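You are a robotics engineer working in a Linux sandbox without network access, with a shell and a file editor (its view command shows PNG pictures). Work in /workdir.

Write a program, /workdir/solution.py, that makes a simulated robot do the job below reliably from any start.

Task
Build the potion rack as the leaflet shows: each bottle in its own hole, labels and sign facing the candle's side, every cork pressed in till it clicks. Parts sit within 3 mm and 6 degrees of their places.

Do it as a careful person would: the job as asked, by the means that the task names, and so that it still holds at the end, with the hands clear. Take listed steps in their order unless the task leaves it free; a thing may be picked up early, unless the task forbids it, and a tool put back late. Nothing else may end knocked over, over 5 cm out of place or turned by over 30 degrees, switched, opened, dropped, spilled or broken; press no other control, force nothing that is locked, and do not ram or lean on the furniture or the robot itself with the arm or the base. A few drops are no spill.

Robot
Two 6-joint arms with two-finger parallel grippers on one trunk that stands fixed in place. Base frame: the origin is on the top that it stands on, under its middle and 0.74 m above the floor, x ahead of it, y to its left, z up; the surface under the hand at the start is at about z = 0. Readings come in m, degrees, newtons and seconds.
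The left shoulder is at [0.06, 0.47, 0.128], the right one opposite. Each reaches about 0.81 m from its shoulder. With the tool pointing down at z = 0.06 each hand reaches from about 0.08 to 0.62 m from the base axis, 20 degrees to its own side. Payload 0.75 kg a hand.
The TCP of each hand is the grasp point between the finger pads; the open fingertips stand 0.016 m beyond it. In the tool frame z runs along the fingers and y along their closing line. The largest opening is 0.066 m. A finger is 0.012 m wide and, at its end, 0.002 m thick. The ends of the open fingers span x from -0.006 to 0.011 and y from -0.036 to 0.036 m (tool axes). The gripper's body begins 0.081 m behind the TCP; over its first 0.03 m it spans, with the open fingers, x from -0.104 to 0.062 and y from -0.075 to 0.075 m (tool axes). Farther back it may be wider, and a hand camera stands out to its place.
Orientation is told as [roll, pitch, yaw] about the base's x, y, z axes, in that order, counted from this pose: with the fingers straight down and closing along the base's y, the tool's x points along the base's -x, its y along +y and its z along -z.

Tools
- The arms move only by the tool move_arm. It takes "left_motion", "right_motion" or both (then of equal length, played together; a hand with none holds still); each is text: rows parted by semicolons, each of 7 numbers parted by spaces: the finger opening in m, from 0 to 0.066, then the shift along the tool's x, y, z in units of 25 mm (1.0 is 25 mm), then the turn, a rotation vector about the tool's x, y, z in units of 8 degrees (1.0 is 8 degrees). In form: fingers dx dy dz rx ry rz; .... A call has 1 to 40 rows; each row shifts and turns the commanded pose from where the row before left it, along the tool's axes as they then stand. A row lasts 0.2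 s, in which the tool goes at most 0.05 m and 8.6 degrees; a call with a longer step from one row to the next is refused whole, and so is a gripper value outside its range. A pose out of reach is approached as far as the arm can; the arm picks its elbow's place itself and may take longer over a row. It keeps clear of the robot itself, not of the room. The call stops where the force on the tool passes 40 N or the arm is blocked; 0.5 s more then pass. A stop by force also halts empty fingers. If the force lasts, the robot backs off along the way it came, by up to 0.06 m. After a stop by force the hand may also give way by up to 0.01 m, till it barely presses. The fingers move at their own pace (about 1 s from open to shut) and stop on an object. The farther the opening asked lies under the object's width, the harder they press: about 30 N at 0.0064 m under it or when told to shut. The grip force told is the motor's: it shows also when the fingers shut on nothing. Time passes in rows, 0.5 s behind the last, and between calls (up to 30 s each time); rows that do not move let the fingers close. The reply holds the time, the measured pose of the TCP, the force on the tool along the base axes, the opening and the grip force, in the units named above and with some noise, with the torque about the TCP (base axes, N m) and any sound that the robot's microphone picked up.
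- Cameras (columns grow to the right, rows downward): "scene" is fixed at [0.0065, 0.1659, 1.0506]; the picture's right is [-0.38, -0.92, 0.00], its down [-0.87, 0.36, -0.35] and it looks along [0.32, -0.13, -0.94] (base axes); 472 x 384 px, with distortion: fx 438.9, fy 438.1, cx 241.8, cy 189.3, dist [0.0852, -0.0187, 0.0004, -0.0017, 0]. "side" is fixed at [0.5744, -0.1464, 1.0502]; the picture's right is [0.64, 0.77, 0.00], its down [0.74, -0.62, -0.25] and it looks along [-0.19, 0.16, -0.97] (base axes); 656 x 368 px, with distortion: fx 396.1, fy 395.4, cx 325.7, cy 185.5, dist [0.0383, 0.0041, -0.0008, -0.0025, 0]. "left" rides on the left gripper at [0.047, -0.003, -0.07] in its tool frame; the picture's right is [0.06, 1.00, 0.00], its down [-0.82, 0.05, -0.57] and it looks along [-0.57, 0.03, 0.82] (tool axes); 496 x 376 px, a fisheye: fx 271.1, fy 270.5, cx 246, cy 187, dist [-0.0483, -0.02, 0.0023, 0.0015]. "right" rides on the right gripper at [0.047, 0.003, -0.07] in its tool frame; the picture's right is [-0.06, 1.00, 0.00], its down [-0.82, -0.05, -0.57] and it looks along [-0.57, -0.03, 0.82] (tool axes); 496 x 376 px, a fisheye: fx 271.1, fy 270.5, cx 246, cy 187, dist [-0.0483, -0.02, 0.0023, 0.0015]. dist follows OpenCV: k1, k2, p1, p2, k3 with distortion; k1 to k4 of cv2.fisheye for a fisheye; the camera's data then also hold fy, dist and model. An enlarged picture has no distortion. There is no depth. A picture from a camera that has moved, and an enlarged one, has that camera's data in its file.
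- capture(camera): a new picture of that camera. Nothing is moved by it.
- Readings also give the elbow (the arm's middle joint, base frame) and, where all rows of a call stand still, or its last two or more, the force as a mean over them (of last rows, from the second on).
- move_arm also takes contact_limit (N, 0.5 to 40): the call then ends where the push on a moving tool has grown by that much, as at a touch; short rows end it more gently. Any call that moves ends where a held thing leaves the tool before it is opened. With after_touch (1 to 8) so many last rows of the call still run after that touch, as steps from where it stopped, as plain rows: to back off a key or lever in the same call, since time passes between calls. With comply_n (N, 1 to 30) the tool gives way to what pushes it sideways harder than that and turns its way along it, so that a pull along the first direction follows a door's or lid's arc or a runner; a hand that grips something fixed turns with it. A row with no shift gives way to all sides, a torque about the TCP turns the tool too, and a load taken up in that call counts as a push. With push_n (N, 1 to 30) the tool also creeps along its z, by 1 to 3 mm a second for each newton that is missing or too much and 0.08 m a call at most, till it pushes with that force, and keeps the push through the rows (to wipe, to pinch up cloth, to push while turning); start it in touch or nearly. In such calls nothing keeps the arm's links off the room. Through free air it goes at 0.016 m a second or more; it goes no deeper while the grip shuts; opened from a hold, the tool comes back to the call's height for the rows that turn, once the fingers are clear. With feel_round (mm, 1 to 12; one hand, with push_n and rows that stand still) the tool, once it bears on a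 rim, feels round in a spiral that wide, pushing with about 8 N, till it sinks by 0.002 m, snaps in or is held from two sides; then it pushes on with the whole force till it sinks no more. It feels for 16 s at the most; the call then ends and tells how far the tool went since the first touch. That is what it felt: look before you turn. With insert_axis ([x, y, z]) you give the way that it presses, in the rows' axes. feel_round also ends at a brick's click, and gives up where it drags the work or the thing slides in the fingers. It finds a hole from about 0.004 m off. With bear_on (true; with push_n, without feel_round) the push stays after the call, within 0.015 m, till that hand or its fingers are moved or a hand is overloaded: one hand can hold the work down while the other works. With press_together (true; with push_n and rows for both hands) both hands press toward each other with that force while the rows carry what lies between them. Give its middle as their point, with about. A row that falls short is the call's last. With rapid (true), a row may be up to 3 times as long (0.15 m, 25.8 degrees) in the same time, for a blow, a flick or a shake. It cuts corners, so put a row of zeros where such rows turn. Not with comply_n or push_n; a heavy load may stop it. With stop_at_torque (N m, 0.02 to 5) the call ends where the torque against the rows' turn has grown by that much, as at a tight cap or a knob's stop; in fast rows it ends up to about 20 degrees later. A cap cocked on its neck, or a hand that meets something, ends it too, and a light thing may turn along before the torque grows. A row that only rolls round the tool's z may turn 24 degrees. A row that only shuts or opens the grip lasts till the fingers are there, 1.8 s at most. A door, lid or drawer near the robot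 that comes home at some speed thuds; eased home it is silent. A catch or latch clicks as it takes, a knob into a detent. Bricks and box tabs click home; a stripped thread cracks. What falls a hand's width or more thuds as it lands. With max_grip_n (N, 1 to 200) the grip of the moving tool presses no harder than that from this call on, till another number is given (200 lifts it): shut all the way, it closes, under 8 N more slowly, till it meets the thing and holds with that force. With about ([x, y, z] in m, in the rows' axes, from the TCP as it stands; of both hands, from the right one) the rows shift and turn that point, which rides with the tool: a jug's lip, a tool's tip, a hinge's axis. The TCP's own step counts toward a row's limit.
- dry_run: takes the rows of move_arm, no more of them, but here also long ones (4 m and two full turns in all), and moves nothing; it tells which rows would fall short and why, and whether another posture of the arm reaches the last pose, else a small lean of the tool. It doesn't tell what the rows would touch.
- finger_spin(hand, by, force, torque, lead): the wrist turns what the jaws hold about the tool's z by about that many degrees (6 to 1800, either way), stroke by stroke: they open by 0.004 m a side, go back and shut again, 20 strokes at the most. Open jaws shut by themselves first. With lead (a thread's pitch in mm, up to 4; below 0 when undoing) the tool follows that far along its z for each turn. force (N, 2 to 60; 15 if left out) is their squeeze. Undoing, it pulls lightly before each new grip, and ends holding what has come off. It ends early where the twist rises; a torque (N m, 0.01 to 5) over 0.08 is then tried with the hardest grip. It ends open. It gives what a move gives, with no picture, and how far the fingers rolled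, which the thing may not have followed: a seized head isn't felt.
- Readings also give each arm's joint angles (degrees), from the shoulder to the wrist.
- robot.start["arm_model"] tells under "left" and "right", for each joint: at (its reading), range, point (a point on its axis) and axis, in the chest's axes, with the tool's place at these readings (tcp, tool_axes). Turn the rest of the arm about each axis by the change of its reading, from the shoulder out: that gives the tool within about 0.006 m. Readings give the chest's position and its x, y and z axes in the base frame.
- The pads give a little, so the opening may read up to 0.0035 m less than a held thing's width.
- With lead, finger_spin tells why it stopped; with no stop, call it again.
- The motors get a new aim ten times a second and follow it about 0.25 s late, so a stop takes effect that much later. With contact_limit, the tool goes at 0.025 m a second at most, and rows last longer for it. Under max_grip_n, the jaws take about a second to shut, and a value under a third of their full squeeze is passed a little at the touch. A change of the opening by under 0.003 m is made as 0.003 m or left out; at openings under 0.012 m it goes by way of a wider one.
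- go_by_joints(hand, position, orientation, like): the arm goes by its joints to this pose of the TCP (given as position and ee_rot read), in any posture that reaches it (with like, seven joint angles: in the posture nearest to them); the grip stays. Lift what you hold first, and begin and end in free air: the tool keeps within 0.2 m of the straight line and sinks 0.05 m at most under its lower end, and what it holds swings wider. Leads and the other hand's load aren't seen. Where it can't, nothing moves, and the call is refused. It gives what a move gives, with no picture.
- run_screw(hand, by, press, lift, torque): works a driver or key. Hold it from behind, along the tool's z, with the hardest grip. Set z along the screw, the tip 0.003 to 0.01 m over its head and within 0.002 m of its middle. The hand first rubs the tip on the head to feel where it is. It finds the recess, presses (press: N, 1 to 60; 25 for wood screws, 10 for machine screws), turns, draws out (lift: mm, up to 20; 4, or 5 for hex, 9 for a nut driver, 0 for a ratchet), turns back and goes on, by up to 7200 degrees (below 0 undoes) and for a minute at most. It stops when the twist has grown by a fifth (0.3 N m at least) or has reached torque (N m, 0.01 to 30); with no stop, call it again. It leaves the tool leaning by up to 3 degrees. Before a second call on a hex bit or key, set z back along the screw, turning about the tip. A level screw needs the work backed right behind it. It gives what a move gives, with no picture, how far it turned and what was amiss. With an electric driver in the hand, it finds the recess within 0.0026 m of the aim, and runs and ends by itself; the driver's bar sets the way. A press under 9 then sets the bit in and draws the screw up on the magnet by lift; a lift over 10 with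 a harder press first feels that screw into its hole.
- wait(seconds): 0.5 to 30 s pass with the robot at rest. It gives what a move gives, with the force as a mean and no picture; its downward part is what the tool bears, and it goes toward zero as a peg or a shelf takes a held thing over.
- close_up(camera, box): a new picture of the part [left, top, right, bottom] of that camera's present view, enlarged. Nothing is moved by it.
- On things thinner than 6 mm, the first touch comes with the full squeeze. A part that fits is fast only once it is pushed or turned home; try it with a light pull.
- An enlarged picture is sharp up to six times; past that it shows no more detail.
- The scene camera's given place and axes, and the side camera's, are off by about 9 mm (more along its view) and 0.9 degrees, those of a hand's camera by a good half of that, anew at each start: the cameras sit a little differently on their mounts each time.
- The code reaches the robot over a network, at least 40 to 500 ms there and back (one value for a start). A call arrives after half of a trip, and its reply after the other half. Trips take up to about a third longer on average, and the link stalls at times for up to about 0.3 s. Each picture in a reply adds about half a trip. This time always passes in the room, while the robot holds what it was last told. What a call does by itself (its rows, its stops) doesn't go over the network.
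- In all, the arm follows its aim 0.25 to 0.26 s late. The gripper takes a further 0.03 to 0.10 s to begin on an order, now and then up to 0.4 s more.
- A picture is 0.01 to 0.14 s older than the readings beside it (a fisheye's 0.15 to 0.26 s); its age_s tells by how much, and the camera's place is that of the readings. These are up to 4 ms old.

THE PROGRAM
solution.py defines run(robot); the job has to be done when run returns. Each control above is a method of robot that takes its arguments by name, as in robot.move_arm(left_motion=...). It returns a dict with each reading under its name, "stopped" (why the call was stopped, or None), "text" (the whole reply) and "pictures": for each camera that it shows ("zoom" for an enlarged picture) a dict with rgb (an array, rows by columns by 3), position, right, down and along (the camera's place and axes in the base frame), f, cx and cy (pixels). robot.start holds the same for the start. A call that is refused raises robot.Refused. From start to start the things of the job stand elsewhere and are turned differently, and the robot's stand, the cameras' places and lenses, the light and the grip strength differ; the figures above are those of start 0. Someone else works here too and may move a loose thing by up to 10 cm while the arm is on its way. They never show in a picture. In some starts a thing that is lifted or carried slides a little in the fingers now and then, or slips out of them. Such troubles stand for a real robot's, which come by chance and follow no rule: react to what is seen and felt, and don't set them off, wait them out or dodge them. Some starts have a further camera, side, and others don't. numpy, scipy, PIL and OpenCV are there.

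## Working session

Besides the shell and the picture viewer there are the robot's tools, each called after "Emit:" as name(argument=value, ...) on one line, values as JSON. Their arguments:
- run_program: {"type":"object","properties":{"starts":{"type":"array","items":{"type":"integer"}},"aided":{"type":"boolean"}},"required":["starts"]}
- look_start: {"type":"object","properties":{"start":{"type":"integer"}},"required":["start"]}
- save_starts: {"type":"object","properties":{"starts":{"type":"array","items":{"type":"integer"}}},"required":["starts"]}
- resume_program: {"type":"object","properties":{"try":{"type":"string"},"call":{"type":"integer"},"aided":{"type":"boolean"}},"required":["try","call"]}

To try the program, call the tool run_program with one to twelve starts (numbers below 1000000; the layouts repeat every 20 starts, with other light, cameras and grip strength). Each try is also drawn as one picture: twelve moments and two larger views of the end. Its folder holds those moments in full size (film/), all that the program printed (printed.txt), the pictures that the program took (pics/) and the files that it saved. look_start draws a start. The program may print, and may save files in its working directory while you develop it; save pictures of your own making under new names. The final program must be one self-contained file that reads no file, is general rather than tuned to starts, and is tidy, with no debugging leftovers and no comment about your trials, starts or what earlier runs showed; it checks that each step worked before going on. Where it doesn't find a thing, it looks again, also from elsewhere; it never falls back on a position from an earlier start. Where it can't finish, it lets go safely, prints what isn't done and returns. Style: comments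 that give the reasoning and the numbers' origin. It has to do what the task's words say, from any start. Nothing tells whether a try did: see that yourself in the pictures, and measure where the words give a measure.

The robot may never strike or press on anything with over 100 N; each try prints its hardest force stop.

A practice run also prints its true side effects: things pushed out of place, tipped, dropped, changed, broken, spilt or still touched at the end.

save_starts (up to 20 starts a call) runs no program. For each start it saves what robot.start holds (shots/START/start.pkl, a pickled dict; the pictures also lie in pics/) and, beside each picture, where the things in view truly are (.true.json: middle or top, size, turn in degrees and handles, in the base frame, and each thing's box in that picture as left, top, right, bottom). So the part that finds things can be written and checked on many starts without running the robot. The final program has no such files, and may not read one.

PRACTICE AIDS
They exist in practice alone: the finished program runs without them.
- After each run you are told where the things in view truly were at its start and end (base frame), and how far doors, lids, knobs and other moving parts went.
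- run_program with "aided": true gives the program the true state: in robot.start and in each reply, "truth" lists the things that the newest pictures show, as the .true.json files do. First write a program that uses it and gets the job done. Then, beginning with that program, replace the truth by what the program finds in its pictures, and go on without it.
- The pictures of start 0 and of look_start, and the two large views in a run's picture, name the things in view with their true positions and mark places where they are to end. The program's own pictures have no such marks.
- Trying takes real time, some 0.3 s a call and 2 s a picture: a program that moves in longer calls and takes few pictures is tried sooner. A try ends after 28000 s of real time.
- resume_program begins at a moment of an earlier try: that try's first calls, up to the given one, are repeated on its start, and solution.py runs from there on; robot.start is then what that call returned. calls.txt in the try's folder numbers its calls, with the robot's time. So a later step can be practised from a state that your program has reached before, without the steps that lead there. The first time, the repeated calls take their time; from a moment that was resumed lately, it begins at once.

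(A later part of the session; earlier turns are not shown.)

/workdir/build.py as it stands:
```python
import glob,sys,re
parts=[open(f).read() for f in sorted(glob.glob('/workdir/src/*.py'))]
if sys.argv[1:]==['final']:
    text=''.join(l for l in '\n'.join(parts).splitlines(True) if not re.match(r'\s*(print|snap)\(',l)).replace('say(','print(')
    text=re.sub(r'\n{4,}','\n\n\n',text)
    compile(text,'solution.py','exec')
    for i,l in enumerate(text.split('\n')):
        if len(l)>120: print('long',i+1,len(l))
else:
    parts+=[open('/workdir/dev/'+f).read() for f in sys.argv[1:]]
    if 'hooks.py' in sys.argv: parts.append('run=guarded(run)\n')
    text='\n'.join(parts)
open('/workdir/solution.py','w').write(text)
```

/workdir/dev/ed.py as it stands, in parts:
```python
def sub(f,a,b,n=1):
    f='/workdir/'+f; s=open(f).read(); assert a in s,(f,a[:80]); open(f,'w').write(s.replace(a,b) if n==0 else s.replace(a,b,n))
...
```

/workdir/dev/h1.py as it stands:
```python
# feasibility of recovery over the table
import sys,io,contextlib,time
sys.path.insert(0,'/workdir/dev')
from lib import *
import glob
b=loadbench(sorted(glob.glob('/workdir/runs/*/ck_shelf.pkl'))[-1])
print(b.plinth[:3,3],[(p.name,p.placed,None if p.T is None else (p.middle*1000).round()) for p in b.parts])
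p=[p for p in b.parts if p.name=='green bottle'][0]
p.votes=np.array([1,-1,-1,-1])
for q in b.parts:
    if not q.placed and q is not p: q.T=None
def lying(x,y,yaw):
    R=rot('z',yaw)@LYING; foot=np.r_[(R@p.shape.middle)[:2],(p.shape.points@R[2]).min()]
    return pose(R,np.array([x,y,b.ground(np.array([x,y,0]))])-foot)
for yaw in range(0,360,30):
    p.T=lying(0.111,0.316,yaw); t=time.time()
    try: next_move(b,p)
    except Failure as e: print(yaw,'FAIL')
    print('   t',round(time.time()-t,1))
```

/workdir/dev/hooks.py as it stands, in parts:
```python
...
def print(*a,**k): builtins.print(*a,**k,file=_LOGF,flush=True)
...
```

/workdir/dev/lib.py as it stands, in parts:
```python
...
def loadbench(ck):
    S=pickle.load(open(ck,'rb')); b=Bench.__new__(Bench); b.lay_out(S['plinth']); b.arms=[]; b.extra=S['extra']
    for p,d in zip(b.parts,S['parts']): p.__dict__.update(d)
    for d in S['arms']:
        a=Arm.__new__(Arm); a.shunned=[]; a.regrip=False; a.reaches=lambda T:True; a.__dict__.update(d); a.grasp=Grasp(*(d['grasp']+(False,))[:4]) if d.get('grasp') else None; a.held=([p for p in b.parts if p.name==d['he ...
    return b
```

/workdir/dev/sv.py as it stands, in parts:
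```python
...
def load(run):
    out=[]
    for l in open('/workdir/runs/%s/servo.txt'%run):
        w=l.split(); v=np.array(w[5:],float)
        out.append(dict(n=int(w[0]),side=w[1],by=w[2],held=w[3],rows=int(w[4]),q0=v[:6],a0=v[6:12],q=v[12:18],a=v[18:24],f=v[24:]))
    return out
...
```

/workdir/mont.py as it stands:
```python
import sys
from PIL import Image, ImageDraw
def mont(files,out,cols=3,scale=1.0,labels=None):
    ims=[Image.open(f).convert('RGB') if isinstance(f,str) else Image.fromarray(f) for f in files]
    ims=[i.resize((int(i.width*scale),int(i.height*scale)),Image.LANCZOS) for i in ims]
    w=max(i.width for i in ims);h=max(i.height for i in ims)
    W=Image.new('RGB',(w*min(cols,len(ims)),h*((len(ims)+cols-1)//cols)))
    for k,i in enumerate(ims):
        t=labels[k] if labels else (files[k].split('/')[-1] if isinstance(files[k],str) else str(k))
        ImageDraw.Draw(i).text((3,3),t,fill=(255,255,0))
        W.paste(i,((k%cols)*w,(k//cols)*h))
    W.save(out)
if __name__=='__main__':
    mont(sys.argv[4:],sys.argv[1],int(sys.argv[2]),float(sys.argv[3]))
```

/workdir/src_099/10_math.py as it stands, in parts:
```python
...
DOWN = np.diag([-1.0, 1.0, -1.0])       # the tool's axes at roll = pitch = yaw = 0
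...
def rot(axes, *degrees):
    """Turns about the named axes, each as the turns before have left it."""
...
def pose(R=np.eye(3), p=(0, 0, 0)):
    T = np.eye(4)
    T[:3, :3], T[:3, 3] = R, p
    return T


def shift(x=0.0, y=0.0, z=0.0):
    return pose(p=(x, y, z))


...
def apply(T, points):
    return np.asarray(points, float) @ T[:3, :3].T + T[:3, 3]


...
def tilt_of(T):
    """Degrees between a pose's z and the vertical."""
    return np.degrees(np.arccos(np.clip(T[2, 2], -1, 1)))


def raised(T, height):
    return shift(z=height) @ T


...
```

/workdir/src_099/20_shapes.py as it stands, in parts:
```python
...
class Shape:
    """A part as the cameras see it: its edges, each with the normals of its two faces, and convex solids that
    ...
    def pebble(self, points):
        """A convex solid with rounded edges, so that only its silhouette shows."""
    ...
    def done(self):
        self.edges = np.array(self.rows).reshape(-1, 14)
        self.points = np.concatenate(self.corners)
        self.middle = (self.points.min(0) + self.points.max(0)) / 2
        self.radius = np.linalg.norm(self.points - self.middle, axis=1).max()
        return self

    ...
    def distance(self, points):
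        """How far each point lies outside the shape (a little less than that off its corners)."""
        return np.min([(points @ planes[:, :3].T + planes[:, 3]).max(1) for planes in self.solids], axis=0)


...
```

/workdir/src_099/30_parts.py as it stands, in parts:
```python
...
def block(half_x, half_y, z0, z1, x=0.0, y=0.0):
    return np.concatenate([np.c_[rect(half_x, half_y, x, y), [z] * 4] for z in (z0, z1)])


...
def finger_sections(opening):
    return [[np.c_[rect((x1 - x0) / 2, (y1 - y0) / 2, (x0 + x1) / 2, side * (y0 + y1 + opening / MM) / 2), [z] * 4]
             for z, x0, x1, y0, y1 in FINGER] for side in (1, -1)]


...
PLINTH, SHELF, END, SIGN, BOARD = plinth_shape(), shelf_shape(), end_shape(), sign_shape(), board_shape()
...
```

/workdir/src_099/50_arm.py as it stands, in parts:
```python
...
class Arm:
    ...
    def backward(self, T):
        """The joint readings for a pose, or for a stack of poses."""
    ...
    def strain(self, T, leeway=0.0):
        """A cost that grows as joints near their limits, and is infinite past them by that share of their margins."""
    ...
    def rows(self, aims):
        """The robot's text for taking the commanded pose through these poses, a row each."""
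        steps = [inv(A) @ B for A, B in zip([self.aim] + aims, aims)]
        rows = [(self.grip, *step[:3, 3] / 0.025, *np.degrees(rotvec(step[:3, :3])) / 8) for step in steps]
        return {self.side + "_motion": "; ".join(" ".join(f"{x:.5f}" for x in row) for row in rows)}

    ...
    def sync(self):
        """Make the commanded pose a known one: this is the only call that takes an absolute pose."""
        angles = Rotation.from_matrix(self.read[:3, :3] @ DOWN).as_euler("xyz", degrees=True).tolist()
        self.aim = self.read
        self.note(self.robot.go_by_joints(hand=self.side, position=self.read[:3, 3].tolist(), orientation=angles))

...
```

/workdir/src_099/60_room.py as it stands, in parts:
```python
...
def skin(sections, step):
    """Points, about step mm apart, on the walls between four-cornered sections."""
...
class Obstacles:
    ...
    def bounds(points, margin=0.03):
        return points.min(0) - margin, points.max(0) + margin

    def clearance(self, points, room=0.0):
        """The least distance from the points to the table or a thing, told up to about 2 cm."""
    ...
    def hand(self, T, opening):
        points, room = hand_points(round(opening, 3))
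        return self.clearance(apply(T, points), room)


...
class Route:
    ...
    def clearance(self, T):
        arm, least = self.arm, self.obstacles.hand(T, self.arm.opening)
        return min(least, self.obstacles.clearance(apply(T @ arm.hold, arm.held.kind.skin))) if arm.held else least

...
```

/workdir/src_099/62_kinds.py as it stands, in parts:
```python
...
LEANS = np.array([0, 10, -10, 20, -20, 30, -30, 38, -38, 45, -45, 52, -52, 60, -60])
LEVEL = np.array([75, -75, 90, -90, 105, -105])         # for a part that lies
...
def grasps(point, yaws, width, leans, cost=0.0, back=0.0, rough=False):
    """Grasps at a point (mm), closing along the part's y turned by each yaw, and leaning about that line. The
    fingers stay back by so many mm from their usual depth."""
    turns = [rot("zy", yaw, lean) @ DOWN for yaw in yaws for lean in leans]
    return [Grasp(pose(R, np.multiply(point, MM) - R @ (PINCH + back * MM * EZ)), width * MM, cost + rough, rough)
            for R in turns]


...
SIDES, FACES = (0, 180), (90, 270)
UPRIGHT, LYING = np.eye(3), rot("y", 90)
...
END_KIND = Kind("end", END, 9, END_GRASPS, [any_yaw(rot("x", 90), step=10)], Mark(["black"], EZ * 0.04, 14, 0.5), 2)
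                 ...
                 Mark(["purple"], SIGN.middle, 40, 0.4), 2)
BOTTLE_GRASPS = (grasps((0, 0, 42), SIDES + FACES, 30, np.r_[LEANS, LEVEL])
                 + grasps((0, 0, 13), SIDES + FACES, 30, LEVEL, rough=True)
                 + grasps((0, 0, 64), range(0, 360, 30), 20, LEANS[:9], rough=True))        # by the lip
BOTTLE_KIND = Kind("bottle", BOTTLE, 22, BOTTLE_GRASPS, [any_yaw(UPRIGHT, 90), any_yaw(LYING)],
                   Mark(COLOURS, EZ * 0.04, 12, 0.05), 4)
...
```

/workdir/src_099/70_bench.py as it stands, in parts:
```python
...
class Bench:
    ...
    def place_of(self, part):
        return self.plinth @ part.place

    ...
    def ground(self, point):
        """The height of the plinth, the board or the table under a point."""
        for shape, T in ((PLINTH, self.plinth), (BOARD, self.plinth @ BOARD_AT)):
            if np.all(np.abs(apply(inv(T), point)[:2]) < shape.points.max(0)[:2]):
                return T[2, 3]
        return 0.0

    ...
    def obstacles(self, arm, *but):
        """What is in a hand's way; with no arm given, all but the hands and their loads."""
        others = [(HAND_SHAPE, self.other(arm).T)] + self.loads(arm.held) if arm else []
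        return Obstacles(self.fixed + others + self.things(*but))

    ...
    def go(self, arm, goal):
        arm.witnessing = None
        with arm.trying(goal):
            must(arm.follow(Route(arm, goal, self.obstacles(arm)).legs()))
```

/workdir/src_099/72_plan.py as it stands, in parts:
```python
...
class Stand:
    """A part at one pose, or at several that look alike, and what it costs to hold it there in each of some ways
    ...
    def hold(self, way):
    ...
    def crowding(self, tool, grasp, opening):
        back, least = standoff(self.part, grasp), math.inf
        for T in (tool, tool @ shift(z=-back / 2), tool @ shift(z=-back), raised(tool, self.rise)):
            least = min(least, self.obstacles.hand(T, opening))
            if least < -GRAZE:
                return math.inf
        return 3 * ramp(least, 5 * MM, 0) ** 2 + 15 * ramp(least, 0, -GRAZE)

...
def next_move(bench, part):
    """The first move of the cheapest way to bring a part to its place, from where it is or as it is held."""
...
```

```bash
cd /workdir && cat > dev/h2.py <<'EOF'
exec(open('/workdir/dev/h1.py').read().split('for yaw in range')[0])
for yaw in (60,90,210,240,270):
    p.T=lying(0.111,0.316,yaw); ob=b.obstacles(None,p); rows=[]
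    for g in p.kind.grasps:
        T=p.T@g.T
        if abs(T[2,1])>0.1 or T[2,2]>-0.3: continue
        a=b.arms[1]; q=a.backward(T)
        rows.append((round(float(a.strain(T)),1),round(ob.hand(T,0.039)*1000,1),q.round().tolist(),round(180-tilt_of(T)),g.rough))
    print('yaw',yaw)
    for r in sorted(rows,key=lambda r:-r[1])[:12]: print('  ',r)
a=b.arms[1]
import pickle
S=pickle.load(open(sorted(glob.glob('/workdir/shots/*/start.pkl'))[0],'rb')); print(S['arm_model']['left']['range'],S['arm_model']['left']['at'])
EOF
python3 dev/h2.py
```

```text
[ 0.3373 -0.0146  0.021 ] [('right end', True, array([ 349., -112.,   74.])), ('left end', True, array([350.,  82.,  74.])), ('shelf', True, array([349., -15.,  41.])), ('green bottle', False, array([286., 253.,  40.])), ('purple bottle', False, array([ 420., -256.,   40.])), ('red bottle', False, array([544., 270.,  33.])), ('blue bottle', False, array([ 247., -391.,   32.])), ('cork of the green bottle', False, array([353., 354.,  10.])), ('cork of the purple bottle', False, array([455., 241.,  16.])), ('cork of the red bottle', False, array([ 198., -332.,   20.])), ('cork of the blue bottle', False, array([ 497., -381.,   10.])), ('sign', False, array([472., -15.,  27.])), ('candle', False, array([ 287., -205.,   37.]))]
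yaw 60
   (inf, np.float64(9.9), [-77.0, 98.0, 141.0, 0.0, 47.0, 43.0], 0, True)
   (inf, np.float64(8.9), [-82.0, 92.0, 138.0, 11.0, 56.0, 31.0], 15, False)
   (inf, np.float64(8.9), [-87.0, 88.0, 134.0, 10.0, 57.0, 27.0], 15, True)
   (inf, np.float64(8.7), [-86.0, 89.0, 134.0, 10.0, 57.0, -152.0], 15, True)
   (inf, np.float64(0.5), [-81.0, 93.0, 139.0, 11.0, 57.0, -148.0], 15, False)
   (inf, np.float64(-4.2), [-76.0, 98.0, 142.0, -0.0, 47.0, -136.0], 0, True)
   (1.2, np.float64(-11.0), [-62.0, 104.0, 148.0, -20.0, 40.0, 72.0], 15, True)
   (0.8, np.float64(-12.7), [-70.0, 102.0, 144.0, 0.0, 48.0, 50.0], 0, False)
   (1.3, np.float64(-14.1), [-60.0, 105.0, 148.0, -20.0, 41.0, -106.0], 15, True)
   (0.9, np.float64(-15.7), [-68.0, 103.0, 145.0, -0.0, 48.0, -128.0], 0, False)
   (inf, np.float64(-28.3), [-51.0, 108.0, 150.0, -20.0, 44.0, 83.0], 15, False)
   (inf, np.float64(-31.5), [-49.0, 108.0, 150.0, -20.0, 45.0, -95.0], 15, False)
yaw 90
   (1.0, np.float64(9.9), [-74.0, 96.0, 140.0, 0.0, 47.0, 16.0], 0, True)
   (inf, np.float64(8.9), [-76.0, 90.0, 136.0, 4.0, 59.0, 11.0], 15, False)
   (inf, np.float64(8.9), [-78.0, 85.0, 131.0, 4.0, 59.0, 10.0], 15, True)
   (inf, np.float64(7.6), [-77.0, 86.0, 131.0, 4.0, 59.0, -170.0], 15, True)
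   (inf, np.float64(3.8), [-67.0, 107.0, 149.0, -10.0, 34.0, 30.0], 15, True)
   (1.1, np.float64(-0.1), [-71.0, 103.0, 145.0, 0.0, 48.0, 19.0], 0, False)
   (inf, np.float64(-18.7), [-75.0, 91.0, 137.0, 4.0, 59.0, -168.0], 15, False)
   (inf, np.float64(-22.5), [-61.0, 115.0, 153.0, -11.0, 39.0, 37.0], 15, False)
   (1.5, np.float64(-23.1), [-73.0, 97.0, 141.0, -0.0, 47.0, -163.0], 0, True)
   (inf, np.float64(-44.6), [-39.0, 124.0, 162.0, -38.0, 39.0, 78.0], 30, False)
   (1.7, np.float64(-49.4), [-70.0, 104.0, 145.0, -0.0, 48.0, -160.0], 0, False)
   (inf, np.float64(-50.9), [-66.0, 108.0, 150.0, -10.0, 35.0, -149.0], 15, True)
yaw 210
   (inf, np.float64(8.2), [-103.0, 84.0, 136.0, 24.0, 62.0, 31.0], 30, False)
   (inf, np.float64(8.1), [-108.0, 78.0, 133.0, 27.0, 67.0, 25.0], 38, False)
   (inf, np.float64(7.7), [-107.0, 79.0, 134.0, 27.0, 67.0, -155.0], 38, False)
   (inf, np.float64(7.6), [-112.0, 67.0, 129.0, 30.0, 76.0, -163.0], 52, False)
   (inf, np.float64(7.6), [-110.0, 73.0, 131.0, 29.0, 72.0, -159.0], 45, False)
   (inf, np.float64(7.6), [-115.0, 65.0, 125.0, 27.0, 78.0, -163.0], 52, True)
   (inf, np.float64(6.0), [-102.0, 85.0, 136.0, 25.0, 62.0, -149.0], 30, False)
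   (inf, np.float64(-0.2), [-110.0, 72.0, 131.0, 28.0, 71.0, 20.0], 45, False)
   (inf, np.float64(-2.1), [-115.0, 61.0, 126.0, 31.0, 81.0, -166.0], 60, False)
   (inf, np.float64(-2.1), [-117.0, 59.0, 122.0, 28.0, 83.0, -166.0], 60, True)
   (inf, np.float64(-4.0), [-92.0, 94.0, 140.0, 16.0, 53.0, 48.0], 15, False)
   (inf, np.float64(-4.3), [-91.0, 95.0, 140.0, 16.0, 53.0, -131.0], 15, False)
yaw 240
   (inf, np.float64(8.9), [-85.0, 89.0, 135.0, 10.0, 57.0, 28.0], 15, False)
   (inf, np.float64(8.2), [-92.0, 78.0, 128.0, 15.0, 67.0, 19.0], 30, False)
   (inf, np.float64(8.1), [-94.0, 72.0, 125.0, 16.0, 73.0, 16.0], 38, False)
   (inf, np.float64(7.9), [-91.0, 79.0, 129.0, 15.0, 68.0, -160.0], 30, False)
   (inf, np.float64(7.7), [-94.0, 73.0, 125.0, 17.0, 73.0, -164.0], 38, False)
   (inf, np.float64(7.6), [-97.0, 62.0, 119.0, 18.0, 83.0, -167.0], 52, False)
   (inf, np.float64(7.6), [-95.0, 67.0, 122.0, 18.0, 78.0, -166.0], 45, False)
   (inf, np.float64(7.6), [-98.0, 60.0, 115.0, 17.0, 85.0, -168.0], 52, True)
   (inf, np.float64(7.4), [-84.0, 90.0, 136.0, 10.0, 57.0, -151.0], 15, False)
   (inf, np.float64(1.6), [-75.0, 99.0, 142.0, 0.0, 47.0, 45.0], 0, False)
   (inf, np.float64(-0.2), [-96.0, 66.0, 122.0, 17.0, 78.0, 14.0], 45, False)
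   (inf, np.float64(-1.8), [-80.0, 94.0, 140.0, 12.0, 56.0, 32.0], 15, True)
yaw 270
   (0.8, np.float64(9.9), [-73.0, 99.0, 142.0, -0.0, 47.0, 17.0], 0, False)
   (inf, np.float64(8.9), [-77.0, 87.0, 133.0, 4.0, 59.0, 11.0], 15, False)
   (inf, np.float64(8.9), [-75.0, 92.0, 138.0, 4.0, 59.0, 12.0], 15, True)
   (inf, np.float64(8.2), [-79.0, 75.0, 124.0, 6.0, 70.0, 7.0], 30, False)
   (inf, np.float64(8.1), [-80.0, 69.0, 120.0, 6.0, 77.0, 6.0], 38, False)
   (inf, np.float64(7.9), [-79.0, 76.0, 125.0, 6.0, 71.0, -172.0], 30, False)
   (inf, np.float64(7.7), [-80.0, 70.0, 121.0, 6.0, 77.0, -174.0], 38, False)
   (inf, np.float64(7.6), [-81.0, 59.0, 114.0, 7.0, 87.0, -175.0], 52, False)
   (inf, np.float64(7.6), [-81.0, 64.0, 117.0, 7.0, 82.0, -174.0], 45, False)
   (inf, np.float64(7.6), [-82.0, 57.0, 109.0, 7.0, 90.0, -175.0], 52, True)
   (inf, np.float64(-0.2), [-81.0, 63.0, 116.0, 7.0, 82.0, 6.0], 45, False)
   (inf, np.float64(-2.1), [-82.0, 53.0, 110.0, 7.0, 93.0, -175.0], 60, False)
[[-175.0, 175.0], [-104.0, 70.0], [0.0, 0.0], [2.0, 178.0], [-175.0, 175.0], [-105.0, 126.0], [-175.0, 175.0]] [51.45, 14.74, 0.0, 71.92, -0.01, 93.95, 51.36]
```

```bash
cd /workdir && cat > dev/h3.py <<'EOF'
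exec(open('/workdir/dev/h1.py').read().split('for yaw in range')[0])
for yaw in (90,270):
    p.T=lying(0.111,0.316,yaw); ob=b.obstacles(None,p)
    ways=[(a,g) for a in b.arms for g in p.kind.grasps]
    s=Stand(p,p.T@p.turns,ways,ob)
    for w in np.argsort(s.costs)[:6]:
        T=s.tools[w,0]; a,g=ways[w]
        print(yaw,a.side,round(s.bounds[w].min(),2),a.backward(T).round(1),round(180-tilt_of(T)),g.rough,s.crowding(T,g,0.039),s.hold(w).cost,[round(ob.hand(X,0.039)*1000,1) for X in (T,T@shift(z=-0.025),T@shift(z=-0.05),raised(T,0.03))])
EOF
python3 dev/h3.py | tail -12; grep -n "77" src/*.py | head
```

```text
90 right inf [ 87.1  -6.5   0.  -24.  172.8 -23.8] 90 False inf inf [np.float64(-100.6), np.float64(-100.6), np.float64(-100.6), np.float64(-76.8)]
90 right inf [  87.1   -8.6    0.  -115.8  176.8 -115.4] 100 False inf inf [np.float64(-123.8), np.float64(-128.1), np.float64(-132.5), np.float64(-93.8)]
90 right inf [ 87.1  -4.5   0.  -11.3 165.2 -11.4] 80 False inf inf [np.float64(-82.1), np.float64(-78.0), np.float64(-77.3), np.float64(-76.7)]
90 right inf [  87.1  -10.7    0.  -163.4  170.3 -162.6] 110 False inf inf [np.float64(-143.0), np.float64(-151.5), np.float64(-160.1), np.float64(-113.0)]
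90 right inf [ 87.1  -2.5   0.   -7.2 157.3  -7.6] 70 False inf inf [np.float64(-77.4), np.float64(-77.9), np.float64(-88.9), np.float64(-77.3)]
90 right inf [  87.   -12.7    0.  -171.4  162.5 -170.3] 120 False inf inf [np.float64(-157.6), np.float64(-170.1), np.float64(-182.6), np.float64(-127.6)]
270 left 6.42 [ -71.5   52.   105.1   -2.4   94.6 -145.5] 58 True inf inf [np.float64(-7.3), np.float64(6.0), np.float64(19.3), 20.0]
270 left inf [-93.5  31.7  97.6  18.  113.1  97.2] 90 True inf inf [np.float64(-67.1), np.float64(-67.1), np.float64(-67.1), np.float64(-37.1)]
270 left inf [-72.5  30.1  92.8  -2.9 117.3  88.7] 90 True inf inf [np.float64(-67.1), np.float64(-67.1), np.float64(-67.1), np.float64(-37.1)]
270 left inf [-98.8  32.6 100.5  22.7 110.5  98.4] 90 True inf inf [np.float64(-67.1), np.float64(-67.1), np.float64(-67.1), np.float64(-37.1)]
270 left inf [-67.3  30.3  93.5  -8.2 116.6  86.3] 90 True inf inf [np.float64(-67.1), np.float64(-67.1), np.float64(-67.1), np.float64(-37.1)]
270 left inf [-103.    33.4  103.3   26.4  108.2   98.8] 90 True inf inf [np.float64(-67.1), np.float64(-67.1), np.float64(-67.1), np.float64(-37.1)]
src/50_arm.py:9:# bearing of -77), and off the straight elbow and wrist, where control is lost.
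```

```bash
cd /workdir && cat > dev/h4.py <<'EOF'
import sys,io,contextlib,time
sys.path.insert(0,'/workdir/dev')
from lib import *
b=loadbench(sorted(glob.glob('/workdir/runs/*/ck_shelf.pkl'))[-1])
name,rest=sys.argv[1],sys.argv[2]
p=[p for p in b.parts if p.name==name][0]
if p.colour: p.votes=np.array([1,-1,-1,-1])
for q in b.parts[:b.parts.index(p)]: q.placed,q.T=True,b.place_of(q)
for q in b.parts[b.parts.index(p)+1:]: q.placed,q.T=False,None
p.placed=False
if p.kind is END_KIND: p.turns=p.kind.turns
R0=dict(lying=LYING,up=np.eye(3),head=rot('y',180),flat=rot('x',90))[rest]
def at(x,y,yaw):
    R=rot('z',yaw)@R0; foot=np.r_[(R@p.shape.middle)[:2],(p.shape.points@R[2]).min()]
    return pose(R,np.array([x,y,b.ground(np.array([x,y,0]))])-foot)
rng=np.random.default_rng(0); N=int(sys.argv[3]); tot=bad=0
xs=np.arange(0.56,-0.01,-0.04); ys=np.arange(0.44,-0.45,-0.04)
for x in xs:
    row=''
    for y in ys:
        n=f=0
        for yaw in (rng.uniform(0,360)+np.arange(N)*360/N*(1 if N%2 else .5)):
            p.T=at(x,y,yaw)
            pts=apply(p.T,p.kind.skin)
            things=[t for t in b.fixed if t[0] is not BOARD]+b.things(p)
            if Obstacles(things).clearance(pts+[0,0,0.001])<0: continue
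            n+=1
            try:
                with contextlib.redirect_stdout(io.StringIO()): next_move(b,p)
            except Failure: f+=1
        row+=' ' +('#' if n==0 else '.' if f==0 else 'X' if f==n else str(f)); tot+=n; bad+=f
    print('%.2f'%x,row,flush=True)
print(name,rest,bad,tot)
EOF
export OMP_NUM_THREADS=1 OPENBLAS_NUM_THREADS=1
(timeout 570 python3 dev/h4.py 'green bottle' lying 3 > /tmp/a.txt 2>&1 &) ; timeout 570 python3 dev/h4.py 'candle' lying 3 > /tmp/b.txt 2>&1; sleep 5; cat /tmp/a.txt /tmp/b.txt
```

```text
0.56  . . . . . 1 # # # # # # # # # # # # . . . . .
0.52  . . . . . . # # # # # # # # # # # . . . . . .
0.48  . . . . # . . . . # # . 1 # . . . . # # . . .
0.44  . . . . # . . . . . . . . . . . . . # # . . .
0.40  # . . . . . . . . . # . . # . . . . . . . . #
0.36  # . . . . . . . # # # # # # # # . . . . . . X
0.32  # 1 . . . . . . # # # # # # # . . . . . . . .
0.28  # X . . . . . . # # # # # # # . . . . . . . .
0.24  . . . . . . . . . . # . . # . . . . . . . . .
0.20  . 1 . . . . . . . . # . . . . . . . . . . 1 1
0.16  # # . . . . . . . . . . . . . . . . . . 1 # #
0.12  # # X 2 . . 1 . 1 . . 2 1 . . 1 . . . 1 # # #
0.08  # # # 2 1 1 1 1 1 2 2 . 1 1 2 1 . 1 1 2 # # #
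0.04  # # # 2 2 2 1 1 2 2 # # # 2 1 2 2 2 2 2 # # #
-0.00  # # # 2 2 2 2 2 2 X # # # X 2 2 2 2 2 2 . # #
green bottle lying 91 685
0.56  . . . . . . # # # # # # # # # # # # . . . . .
0.52  . . . . . . . # # # # # # # # # # . . . . . .
0.48  . . . . # . . . . . # . . # . . . . . # . . .
```

```bash
cd /workdir && cat > dev/e23.py <<'EOF'
def run(robot):
    b=Bench(robot)
    for a in b.arms:
        a.sync(); b.go(a,a.home)
    for a in b.arms[1:]:
        for r in (0.16,0.2,0.25,0.3,0.35,0.4):
            for z in (0.02,0.1):
                qs=[]
                for bear in np.arange(-40,-131,-3):
                    T=pose(rot('z',bear*a.sign)@DOWN,np.r_[a.shoulder[:2],z]+r*rot('z',bear*a.sign)[:,0]); qs.append(T)
                t=robot.dry_run(**a.rows(qs))['text']
                builtins.print(r,z,t[:330].replace('\n',' | '))
EOF
python3 build.py hooks.py e23.py
```

```text
(no output)
```

Emit:
run_program(starts=[232])

```text
start 232: the program ran to its end; ended at 4 s after 2 calls; force stops 0; side effects: none; picture: runs/100_start232/film.png
truly, at the start (base frame, m): rack end middle [0.41, 0.225, 0.069], turned -90.0 degrees; rack end middle [0.41, -0.355, 0.069], turned -90.0 degrees; holed shelf middle [0.187, -0.065, 0.018], turned -90.0 degrees; potion bottle middle [0.223, 0.308, 0.015], turned -36.0 degrees; potion bottle middle [0.208, -0.28, 0.041], turned -76.0 degrees; potion bottle middle [0.299, 0.322, 0.016], turned -102.0 degrees; potion bottle middle [0.166, -0.379, 0.041], turned 172.0 degrees; potions sign middle [0.42, -0.065, 0.027], turned -90.0 degrees; resin candle middle [0.357, -0.247, 0.038], turned -117.0 degrees; cork stopper middle [0.404, 0.2, 0.018], turned -92.0 degrees; cork stopper middle [0.345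, -0.307, 0.018], turned -164.0 degrees; cork stopper middle [0.304, 0.094, 0.018], turned -103.0 degrees; cork stopper middle [0.171, -0.228, 0.018], turned 27.0 degrees; cotton napkin middle [0.304, -0.538, 0.023], its own corners [[0.31, -0.548, 0.001], [0.264, -0.635, 0.001], [0.329, -0.564, 0.001], [0.351, -0.416, 0.001]], 21% lying open; purple t-shirt middle [0.283, 0.43, 0.031], its own corners (two of the hem, then the upper outer ends) [[0.204, 0.425, 0.001], [0.276, 0.433, 0.001], [0.333, 0.332, 0.001], [0.228, 0.506, 0.001]], the middle of its top edge [0.367, 0.407, 0.005], 20% lying open; potion rack plinth middle [0.285, -0.065, 0.015], turned -90.0 degrees
truly, at the end (base frame, m): rack end middle [0.41, 0.225, 0.069], turned -90.0 degrees; rack end middle [0.41, -0.355, 0.069], turned -90.0 degrees; holed shelf middle [0.187, -0.065, 0.018], turned -90.0 degrees; potion bottle middle [0.223, 0.308, 0.015], turned -36.0 degrees; potion bottle middle [0.208, -0.28, 0.041], turned -76.0 degrees; potion bottle middle [0.299, 0.322, 0.016], turned -102.0 degrees; potion bottle middle [0.166, -0.379, 0.041], turned 172.0 degrees; potions sign middle [0.42, -0.065, 0.027], turned -90.0 degrees; resin candle middle [0.357, -0.247, 0.038], turned -117.0 degrees; cork stopper middle [0.404, 0.2, 0.018], turned -92.0 degrees; cork stopper middle [0.345, -0.307, 0.018], turned -164.0 degrees; cork stopper middle [0.304, 0.094, 0.018], turned -103.0 degrees; cork stopper middle [0.171, -0.228, 0.018], turned 27.0 degrees; cotton napkin middle [0.304, -0.538, 0.023], its own corners [[0.31, -0.548, 0.001], [0.264, -0.635, 0.001], [0.329, -0.564, 0.001], [0.351, -0.416, 0.001]], 21% lying open; purple t-shirt middle [0.283, 0.43, 0.031], its own corners (two of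 the hem, then the upper outer ends) [[0.204, 0.425, 0.001], [0.276, 0.433, 0.001], [0.333, 0.332, 0.001], [0.228, 0.506, 0.001]], the middle of its top edge [0.367, 0.407, 0.005], 20% lying open; potion rack plinth middle [0.285, -0.065, 0.015], turned -90.0 degrees
CRASH AttributeError("'NoneType' object has no attribute 'n'") [('go', 1307), ('follow', 764), ('drive', 749), ('_logged', 2440)]
```

```bash
cd /workdir && sed -i 's/    b=Bench(robot)/    SPY[0]=Spy(robot); b=Bench(robot)/' dev/e23.py && python3 build.py hooks.py e23.py
```

```text
(no output)
```

Emit:
run_program(starts=[232], aided=true)

```text
start 232: the program ran to its end; ended at 10 s after 16 calls; force stops 0; side effects: none; picture: runs/101_start232/film.png
truly, at the start (base frame, m): rack end middle [0.41, 0.225, 0.069], turned -90.0 degrees; rack end middle [0.41, -0.355, 0.069], turned -90.0 degrees; holed shelf middle [0.187, -0.065, 0.018], turned -90.0 degrees; potion bottle middle [0.223, 0.308, 0.015], turned -36.0 degrees; potion bottle middle [0.208, -0.28, 0.041], turned -76.0 degrees; potion bottle middle [0.299, 0.322, 0.016], turned -102.0 degrees; potion bottle middle [0.166, -0.379, 0.041], turned 172.0 degrees; potions sign middle [0.42, -0.065, 0.027], turned -90.0 degrees; resin candle middle [0.357, -0.247, 0.038], turned -117.0 degrees; cork stopper middle [0.404, 0.2, 0.018], turned -92.0 degrees; cork stopper middle [0.345, -0.307, 0.018], turned -164.0 degrees; cork stopper middle [0.304, 0.094, 0.018], turned -103.0 degrees; cork stopper middle [0.171, -0.228, 0.018], turned 27.0 degrees; cotton napkin middle [0.304, -0.538, 0.023], its own corners [[0.31, -0.548, 0.001], [0.264, -0.635, 0.001], [0.329, -0.564, 0.001], [0.351, -0.416, 0.001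]], 21% lying open; purple t-shirt middle [0.283, 0.43, 0.031], its own corners (two of the hem, then the upper outer ends) [[0.204, 0.425, 0.001], [0.276, 0.433, 0.001], [0.333, 0.332, 0.001], [0.228, 0.506, 0.001]], the middle of its top edge [0.367, 0.407, 0.005], 20% lying open; potion rack plinth middle [0.285, -0.065, 0.015], turned -90.0 degrees
truly, at the end (base frame, m): rack end middle [0.41, 0.225, 0.069], turned -90.0 degrees; rack end middle [0.41, -0.355, 0.069], turned -90.0 degrees; holed shelf middle [0.187, -0.065, 0.018], turned -90.0 degrees; potion bottle middle [0.223, 0.308, 0.015], turned -36.0 degrees; potion bottle middle [0.208, -0.28, 0.041], turned -76.0 degrees; potion bottle middle [0.299, 0.322, 0.016], turned -102.0 degrees; potion bottle middle [0.166, -0.379, 0.041], turned 172.0 degrees; potions sign middle [0.42, -0.065, 0.027], turned -90.0 degrees; resin candle middle [0.357, -0.247, 0.038], turned -117.0 degrees; cork stopper middle [0.404, 0.2, 0.018], turned -92.0 degrees; cork stopper middle [0.345, -0.307, 0.018], turned -164.0 degrees; cork stopper middle [0.304, 0.094, 0.018], turned -103.0 degrees; cork stopper middle [0.171, -0.228, 0.018], turned 27.0 degrees; purple t-shirt middle [0.283, 0.43, 0.031], its own corners (two of the hem, then the upper outer ends) [[0.204, 0.425, 0.001], [0.276, 0.433, 0.001], [0.333, 0.332, 0.001], [0.228, 0.506, 0.001]], the middle of its top edge [0.367, 0.407, 0.005], 20% lying open; cotton napkin middle [0.304, -0.538, 0.023], its own corners [[0.31, -0.548, 0.001], [0.264, -0.635, 0.001], [0.329, -0.564, 0.001], [0.351, -0.416, 0.001]], 21% lying open; potion rack plinth middle [0.285, -0.065, 0.015], turned -90.0 degrees
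hort by 0.007 m and 3.0 degrees; no clear posture reaches the last pose from here)
0.2 0.02 left hand would fall short: row 14, 15, 16, 17, 18, 19, 20, 21, 22, 23, 24, 25, 26, 27, 28, 29, 30, 31 (row 14: the arm would meet the robot's body; short by 0.009 m and 3.0 degrees; no clear posture reaches the last pose from here)
0.2 0.1 left hand would fall short: row 14, 15, 16, 17, 18, 19, 20, 21, 22, 23, 24, 25, 26, 27, 28, 29, 30, 31 (row 14: the arm would meet the robot's body; short by 0.009 m and 3.0 degrees; no clear posture reaches the last pose from here)
0.25 0.02 left hand would fall short: row 14, 15, 16, 17, 18, 19, 20, 21, 22, 23, 24, 25, 26, 27, 28, 29, 30, 31 (row 14: the arm would meet the robot's body; short by 0.01 m and 2.0 degrees; no clear posture reaches the last pose from here)
0.25 0.1 left hand would fall short: row 14, 15, 16, 17, 18, 19, 20, 21, 22, 23, 24, 25, 26, 27, 28, 29, 30, 31 (row 14: the arm would meet the robot's body; short by 0.01 m and 2.0 degrees; no clear posture reaches the last pose from here)
0.3 0.02 left hand would fall short: row 14, 15, 16, 17, 18, 19, 20, 21, 22, 23, 24, 25, 26, 27, 28, 29, 30, 31 (row 14: the arm would meet the robot's body; short by 0.012 m and 2.0 degrees; no clear posture reaches the last pose from here)
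0.3 0.1 left hand would fall short: row 14, 15, 16, 17, 18, 19, 20, 21, 22, 23, 24, 25, 26, 27, 28, 29, 30, 31 (row 14: the arm would meet the robot's body; short by 0.012 m and 2.0 degrees; no clear posture reaches the last pose from here)
0.35 0.02 left hand would fall short: row 14, 15, 16, 17, 18, 19, 20, 21, 22, 23, 24, 25, 26, 27, 28, 29, 30, 31 (row 14: the arm would meet the robot's body; short by 0.014 m and 2.0 degrees; no clear posture reaches the last pose from here)
0.35 0.1 left hand would fall short: row 14, 15, 16, 17, 18, 19, 20, 21, 22, 23, 24, 25, 26, 27, 28, 29, 30, 31 (row 14: the arm would meet the robot's body; short by 0.014 m and 2.0 degrees; no clear posture reaches the last pose from here)
0.4 0.02 left hand would fall short: row 14, 15, 16, 17, 18, 19, 20, 21, 22, 23, 24, 25, 26, 27, 28, 29, 30, 31 (row 14: the arm would meet the robot's body; short by 0.016 m and 2.0 degrees; no clear posture reaches the last pose from here)
0.4 0.1 left hand would fall short: row 14, 15, 16, 17, 18, 19, 20, 21, 22, 23, 24, 25, 26, 27, 28, 29, 30, 31 (row 14: the arm would meet the robot's body; short by 0.016 m and 2.0 degrees; no clear posture reaches the last pose from here)
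```

```bash
cd /workdir && cp final_099.py solution.py && grep -n "BOTTLE\b\|BOTTLE =\|^CORK\|^CANDLE\|^BOARD\|def bottle" -A2 src/30_parts.py | head -60; grep -n "def finger_sections" -A14 src/*.py
```

```text
52:def bottle_shape():
53-    body = np.r_[block(14.9, 13.7, 1.2, 52.4), block(13.7, 14.9, 1.2, 52.4), block(13.7, 13.7, 0, 53.6)]
54-    s = Shape().pebble(body)
--
89:BOTTLE, CORK, CANDLE = bottle_shape(), cork_shape(), candle_shape()
90-COLOURS = ("green", "purple", "red", "blue")
91:BOARD_TOP, PLINTH_TOP = 8 * MM, 21 * MM
92:BOARD_RGB = np.array([150.0, 100.0, 60.0])
93-# Where the kit is laid out on its board, from the middle of the plinth's top.
94:BOARD_AT, SHELF_AT, SIGN_AT = shift(0.02, 0, -0.013), shift(-0.098, 0, -0.005), shift(0.135, 0, -0.013)
95-END_AT = {side: shift(0.125, 0.29 * side, -0.013) for side in (1, -1)}
src/30_parts.py:76:def finger_sections(opening):
src/30_parts.py-77-    return [[np.c_[rect((x1 - x0) / 2, (y1 - y0) / 2, (x0 + x1) / 2, side * (y0 + y1 + opening / MM) / 2), [z] * 4]
src/30_parts.py-78-             for z, x0, x1, y0, y1 in FINGER] for side in (1, -1)]
src/30_parts.py-79-
src/30_parts.py-80-
src/30_parts.py-81-def fingers_shape(opening):
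src/30_parts.py-82-    s = Shape("black").solid(block(30, 75, -102, -81))         # the rail
src/30_parts.py-83-    for base, root, middle, tip in finger_sections(opening):
src/30_parts.py-84-        s.solid(np.r_[base, root, middle]).solid(np.r_[middle, tip]).loft(middle, tip, rims=(False, True))
src/30_parts.py-85-    return s.done()
src/30_parts.py-86-
src/30_parts.py-87-
src/30_parts.py-88-PLINTH, SHELF, END, SIGN, BOARD = plinth_shape(), shelf_shape(), end_shape(), sign_shape(), board_shape()
src/30_parts.py-89-BOTTLE, CORK, CANDLE = bottle_shape(), cork_shape(), candle_shape()
src/30_parts.py-90-COLOURS = ("green", "purple", "red", "blue")
```

```bash
cd /workdir && sed -n 45,76p src/30_parts.py; cat > dev/h5.py <<'EOF'
import sys,io,contextlib,time
sys.path.insert(0,'/workdir/dev')
from lib import *
import lib
b=loadbench(sorted(glob.glob('/workdir/runs/*/ck_shelf.pkl'))[-1])
name,rest=sys.argv[1],sys.argv[2]
p=[p for p in b.parts if p.name==name][0]
if p.colour: p.votes=np.array([1,-1,-1,-1])
for q in b.parts[:b.parts.index(p)]: q.placed,q.T=True,b.place_of(q)
for q in b.parts[b.parts.index(p)+1:]: q.placed,q.T=False,None
p.placed=False
if p.kind is END_KIND: p.turns=p.kind.turns
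R0=dict(lying=LYING,up=np.eye(3),head=rot('y',180),flat=rot('x',90))[rest]
def at(x,y,yaw):
    R=rot('z',yaw)@R0; foot=np.r_[(R@p.shape.middle)[:2],(p.shape.points@R[2]).min()]
    return pose(R,np.array([x,y,b.ground(np.array([x,y,0]))])-foot)
if len(sys.argv)>4: exec(sys.argv[4])
rng=np.random.default_rng(0); N=int(sys.argv[3]); tot=bad=0
xs=np.arange(0.2,-0.01,-0.04); ys=np.arange(0.44,-0.45,-0.04)
ways=[(a,g) for a in b.arms for g in p.kind.grasps]; ob=b.obstacles(None,p)
for x in xs:
    row=''
    for y in ys:
        n=f=0
        for yaw in (rng.uniform(0,360)+np.arange(N)*360/N*(1 if N%2 else .5)):
            p.T=at(x,y,yaw)
            pts=apply(p.T,p.kind.skin)
            things=[t for t in b.fixed if t[0] is not BOARD]+b.things(p)
            if Obstacles(things).clearance(pts+[0,0,0.001])<0: continue
            n+=1
            s=Stand(p,p.T@p.turns,ways,ob)
            f+=not any(s.hold(w).cost<math.inf for w in np.argsort(s.costs) if s.costs[w]<math.inf)
        row+=' ' +('#' if n==0 else '.' if f==0 else 'X' if f==n else str(f)); tot+=n; bad+=f
    print('%.2f'%x,row,flush=True)
print(name,rest,bad,tot)
EOF
export OMP_NUM_THREADS=1 OPENBLAS_NUM_THREADS=1
python3 dev/h5.py 'green bottle' lying 7; python3 dev/h5.py 'green bottle' lying 7 'p.kind.grasps+=grasps((0,0,64),range(0,360,15),20,np.r_[LEANS[9:],LEVEL],rough=True)'; python3 dev/h5.py candle lying 7;  python3 dev/h5.py 'cork of the red bottle' lying 7
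```

```text
def sign_shape():
    half = [(91.7, 0), (93.5, 2.5), (93.5, 6), (100.5, 6), (100.5, 2.5), (102.3, 0), (108, 0), (108, 24), (41, 38)]
    return upright_plate("purple", half, ([0, 2], [2, 6, 7, 8]), 4, np.array([EY, EZ, EX]))


def bottle_shape():
    body = np.r_[block(14.9, 13.7, 1.2, 52.4), block(13.7, 14.9, 1.2, 52.4), block(13.7, 13.7, 0, 53.6)]
    s = Shape().pebble(body)
    s.lathe(11.3, 53.6, 8.8, 57, rims=(False, False)).lathe(8.8, 57, 8.8, 63.4, rims=(False, False))    # the neck
    return s.lathe(10, 63.4, 10, 66).face(circle(6.1)[::-1], 66).done()


def cork_shape():
    return Shape().lathe(6.2, 0.4, 6.2, 8.1, rims=(True, False)).lathe(9.45, 8.1, 9.45, 18.6).done()


def candle_shape():
    flame = np.concatenate([np.c_[circle(r)[::2], [z] * 16] for r, z in ((0.8, 43.3), (3.3, 49.3), (0.4, 60))])
    return Shape().lathe(8, 0.2, 8, 43.3).pebble(flame).done()


def board_shape():
    return Shape().solid(block(165, 330, -8, 0)).face(rect(165, 330), 0).done()


# A finger's sections as (z, x from, x to, y from, y to) in the tool frame, y counted from half the opening.
FINGER = ((-81, -22, 22, 3, 24), (-48, -29, 29, 5, 24), (-20, -15.25, 14.8, 3.6, 18), (16, -2.2, 7.8, 0, 1.7))


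def finger_sections(opening):
0.20  1 . . . . . . . . . # . . . . . . . . . . . 1
0.16  # # 1 . . . . . . 1 1 . . . . . . . . . 1 # #
0.12  # # X 2 . . 1 2 2 1 2 2 2 1 2 . 1 1 . 2 . # #
0.08  # # # 4 4 2 2 2 4 4 4 2 4 4 3 3 3 2 3 4 # # #
0.04  # # # 5 5 4 4 5 4 4 # # # 4 4 4 5 4 4 5 # # #
-0.00  # # . 5 5 5 5 5 5 2 # # # 3 5 5 5 5 5 5 X # #
green bottle lying 209 705
0.20  . . . . . . . . . . # . . . . . . . . . . . .
0.16  # # . . . . . . . . . . . . . . . . . . . # #
0.12  # # . . . . . . . . . . . . . . . . . . . # #
0.08  # # # 1 . . . . 1 1 1 . 1 1 1 . . . . 1 # # #
0.04  # # # 2 2 1 2 1 2 2 # # # 2 1 2 1 1 1 3 # # #
-0.00  # # . 3 3 2 2 3 4 2 # # # 2 4 3 2 2 2 3 X # #
green bottle lying 69 705
0.20  . . . . . . . . . . . . . . . . . . . . . . .
0.16  # . . . . . . . . . . . . . . . . . . . . . #
0.12  # # . . . . . . . . . . . . . . . . . . . # #
0.08  # # # . . . . . . . . . . . . . . . . . # # #
0.04  # # # . . 1 . 1 2 3 # # # 5 3 . 1 . . . # # #
-0.00  # # X 5 3 3 5 5 5 4 # # # 4 5 5 5 6 6 6 X # #
candle lying 89 729
0.20  . . . . . . . . . . . . . . . . . . . . . . .
0.16  # . . . . . . . . . . . . . . . . . . . . . #
0.12  # # . . . . . . . . . . . . . . . . . . . # #
0.08  # # # . . . . . . . . 1 . . . . . . . . # # #
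0.04  # # # 3 . . . 2 2 3 # # # 3 2 1 . . . 3 # # #
-0.00  # # 6 5 4 3 3 4 4 4 # # # 5 4 4 3 4 4 6 X # #
cork of the red bottle lying 90 769
```

```bash
cd /workdir && cat > dev/h6.py <<'EOF'
import sys
sys.path.insert(0,'/workdir/dev')
from lib import *
body=Shape().pebble(np.r_[block(14.9, 13.7, 1.2, 52.4), block(13.7, 14.9, 1.2, 52.4), block(13.7, 13.7, 0, 53.6)]).done()
pts=np.concatenate([skin(s,1.5) for s in finger_sections(0.019)])
for z in (60,61,62,63,64):
    for lean in (45,60,75,90,105):
        print(z,lean,[round(min(body.distance(apply(g.T,pts)).min() for g in grasps((0,0,z),[yaw],20,[lean,-lean]))*1000,1) for yaw in (0,15,30,45)])
EOF
python3 dev/h6.py | sed 's/np.float64//g'
export OMP_NUM_THREADS=1 OPENBLAS_NUM_THREADS=1
python3 dev/h5.py 'green bottle' lying 7 'p.kind.grasps+=grasps((0,0,62),range(0,360,15),20,(45,-45,60,-60,75,-75),rough=True)'
```

```text
60 45 [(-0.9), (-0.9), (-0.9), (-0.9)]
60 60 [(-0.7), (-0.7), (-0.7), (-0.7)]
60 75 [(-0.9), (-0.6), (-0.5), (-0.4)]
60 90 [(-3.8), (-3.0), (-2.6), (-2.5)]
60 105 [(-4.1), (-5.6), (-4.7), (-3.9)]
61 45 [(0.1), (0.1), (0.1), (0.1)]
61 60 [(0.3), (0.3), (0.3), (0.3)]
61 75 [(0.1), (0.3), (0.5), (0.5)]
61 90 [(-3.0), (-2.5), (-2.0), (-1.6)]
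61 105 [(-4.0), (-4.6), (-3.8), (-3.5)]
62 45 [(1.1), (1.1), (1.1), (1.1)]
62 60 [(1.3), (1.3), (1.3), (1.3)]
62 75 [(1.1), (1.1), (1.4), (1.5)]
62 90 [(-2.6), (-1.6), (-1.1), (-1.0)]
62 105 [(-3.8), (-4.5), (-3.6), (-2.7)]
63 45 [(2.1), (2.1), (2.1), (2.1)]
63 60 [(2.3), (2.3), (2.3), (2.3)]
63 75 [(2.1), (2.1), (2.4), (2.5)]
63 90 [(-1.6), (-1.0), (-0.4), (0.0)]
63 105 [(-3.7), (-3.5), (-2.6), (-2.6)]
64 45 [(3.1), (3.1), (3.1), (3.1)]
64 60 [(3.3), (3.3), (3.3), (3.3)]
64 75 [(3.0), (3.0), (3.4), (3.4)]
64 90 [(-0.8), (-0.2), (0.5), (0.8)]
64 105 [(-3.5), (-3.3), (-2.5), (-1.6)]
0.20  . . . . . . . . . . # . . . . . . . . . . . .
0.16  # # . . . . . . . . . . . . . . . . . . . # #
0.12  # # . 1 . . . . . . . . . . . . . . . . . # #
0.08  # # # 2 . 1 . . 2 3 2 1 2 2 2 1 1 . 2 2 # # #
0.04  # # # 4 3 3 2 3 2 3 # # # 3 3 3 3 3 3 3 # # #
-0.00  # # . 4 4 3 3 3 4 2 # # # 2 4 3 3 3 4 4 X # #
green bottle lying 112 705
```

```bash
cd /workdir/dev && python3 - <<'EOF'
from ed import *
sub('src/62_kinds.py','''BOTTLE_GRASPS = (grasps((0, 0, 42), SIDES + FACES, 30, np.r_[LEANS, LEVEL])
                 + grasps((0, 0, 13), SIDES + FACES, 30, LEVEL, rough=True)
                 + grasps((0, 0, 64), range(0, 360, 30), 20, LEANS[:9], rough=True))        # by the lip
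''','''# The lip is round, so a bottle that lies where the hand can't get square to it can still be taken there.
BOTTLE_GRASPS = (grasps((0, 0, 42), SIDES + FACES, 30, np.r_[LEANS, LEVEL])
                 + grasps((0, 0, 13), SIDES + FACES, 30, LEVEL, rough=True)
                 + grasps((0, 0, 64), range(0, 360, 30), 20, LEANS[:9], rough=True)
                 + grasps((0, 0, 62.5), range(0, 360, 15), 20, (45, -45, 60, -60, 75, -75), 8.0, rough=True))
''')
EOF
cd .. && python3 dev/h1.py | cut -c1-260 | tail -24 && python3 build.py hooks.py
```

```text
plan green bottle inf [('left', [-0.0, -52.0], 1.3, 2.3, [268.0, 196.0, 8.0], 0), ('left', [90.0, 0.0], 0.0, 0.3, [350.0, 54.0, 21.0], 0)]
   t 0.8
plan green bottle inf [('left', [180.0, 38.0], 3.8, 1.3, [268.0, 196.0, 8.0], 0), ('left', [90.0, 0.0], 0.0, 0.3, [350.0, 54.0, 21.0], 0)]
   t 0.8
plan green bottle inf [('left', [30.0, -75.0], 5.9, 4.4, [268.0, 196.0, 8.0], 0), ('left', [90.0, 0.0], 0.0, 0.3, [350.0, 54.0, 21.0], 0)]
   t 0.8
plan green bottle inf [('left', [-135.0, 75.0], 14.4, 14.3, [259.0, 164.0, 23.0], 90), ('left', [-0.0, -45.0], 1.8, 1.8, [268.0, 196.0, 8.0], 0), ('left', [90.0, 0.0], 0.0, 0.3, [350.0, 54.0, 21.0], 0)]
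   t 1.3
plan green bottle inf [('left', [180.0, 105.0], 0.3, 0.2, [259.0, 164.0, 23.0], 90), ('left', [-0.0, -45.0], 1.8, 1.8, [268.0, 196.0, 8.0], 0), ('left', [90.0, 0.0], 0.0, 0.3, [350.0, 54.0, 21.0], 0)]
   t 0.8
plan green bottle inf [('left', [180.0, 105.0], 0.2, 0.2, [259.0, 164.0, 23.0], 90), ('left', [-0.0, -45.0], 1.8, 1.8, [268.0, 196.0, 8.0], 0), ('left', [90.0, 0.0], 0.0, 0.3, [350.0, 54.0, 21.0], 0)]
   t 0.8
plan green bottle inf [('left', [180.0, 105.0], 0.2, 0.2, [259.0, 164.0, 23.0], 90), ('left', [-0.0, -45.0], 1.8, 1.8, [268.0, 196.0, 8.0], 0), ('left', [90.0, 0.0], 0.0, 0.3, [350.0, 54.0, 21.0], 0)]
   t 0.8
210 FAIL
   t 0.8
plan green bottle inf [('left', [-30.0, -75.0], 6.4, 4.4, [268.0, 196.0, 8.0], 0), ('left', [90.0, 0.0], 0.0, 0.3, [350.0, 54.0, 21.0], 0)]
   t 0.8
plan green bottle inf [('left', [-15.0, -60.0], 3.4, 3.0, [268.0, 196.0, 8.0], 0), ('left', [90.0, 0.0], 0.0, 0.3, [350.0, 54.0, 21.0], 0)]
   t 0.8
plan green bottle inf [('left', [-0.0, -52.0], 1.3, 2.3, [268.0, 196.0, 8.0], 0), ('left', [90.0, 0.0], 0.0, 0.3, [350.0, 54.0, 21.0], 0)]
   t 0.8
plan green bottle inf [('left', [-0.0, -52.0], 1.3, 2.3, [268.0, 196.0, 8.0], 0), ('left', [90.0, 0.0], 0.0, 0.3, [350.0, 54.0, 21.0], 0)]
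   t 0.8
```

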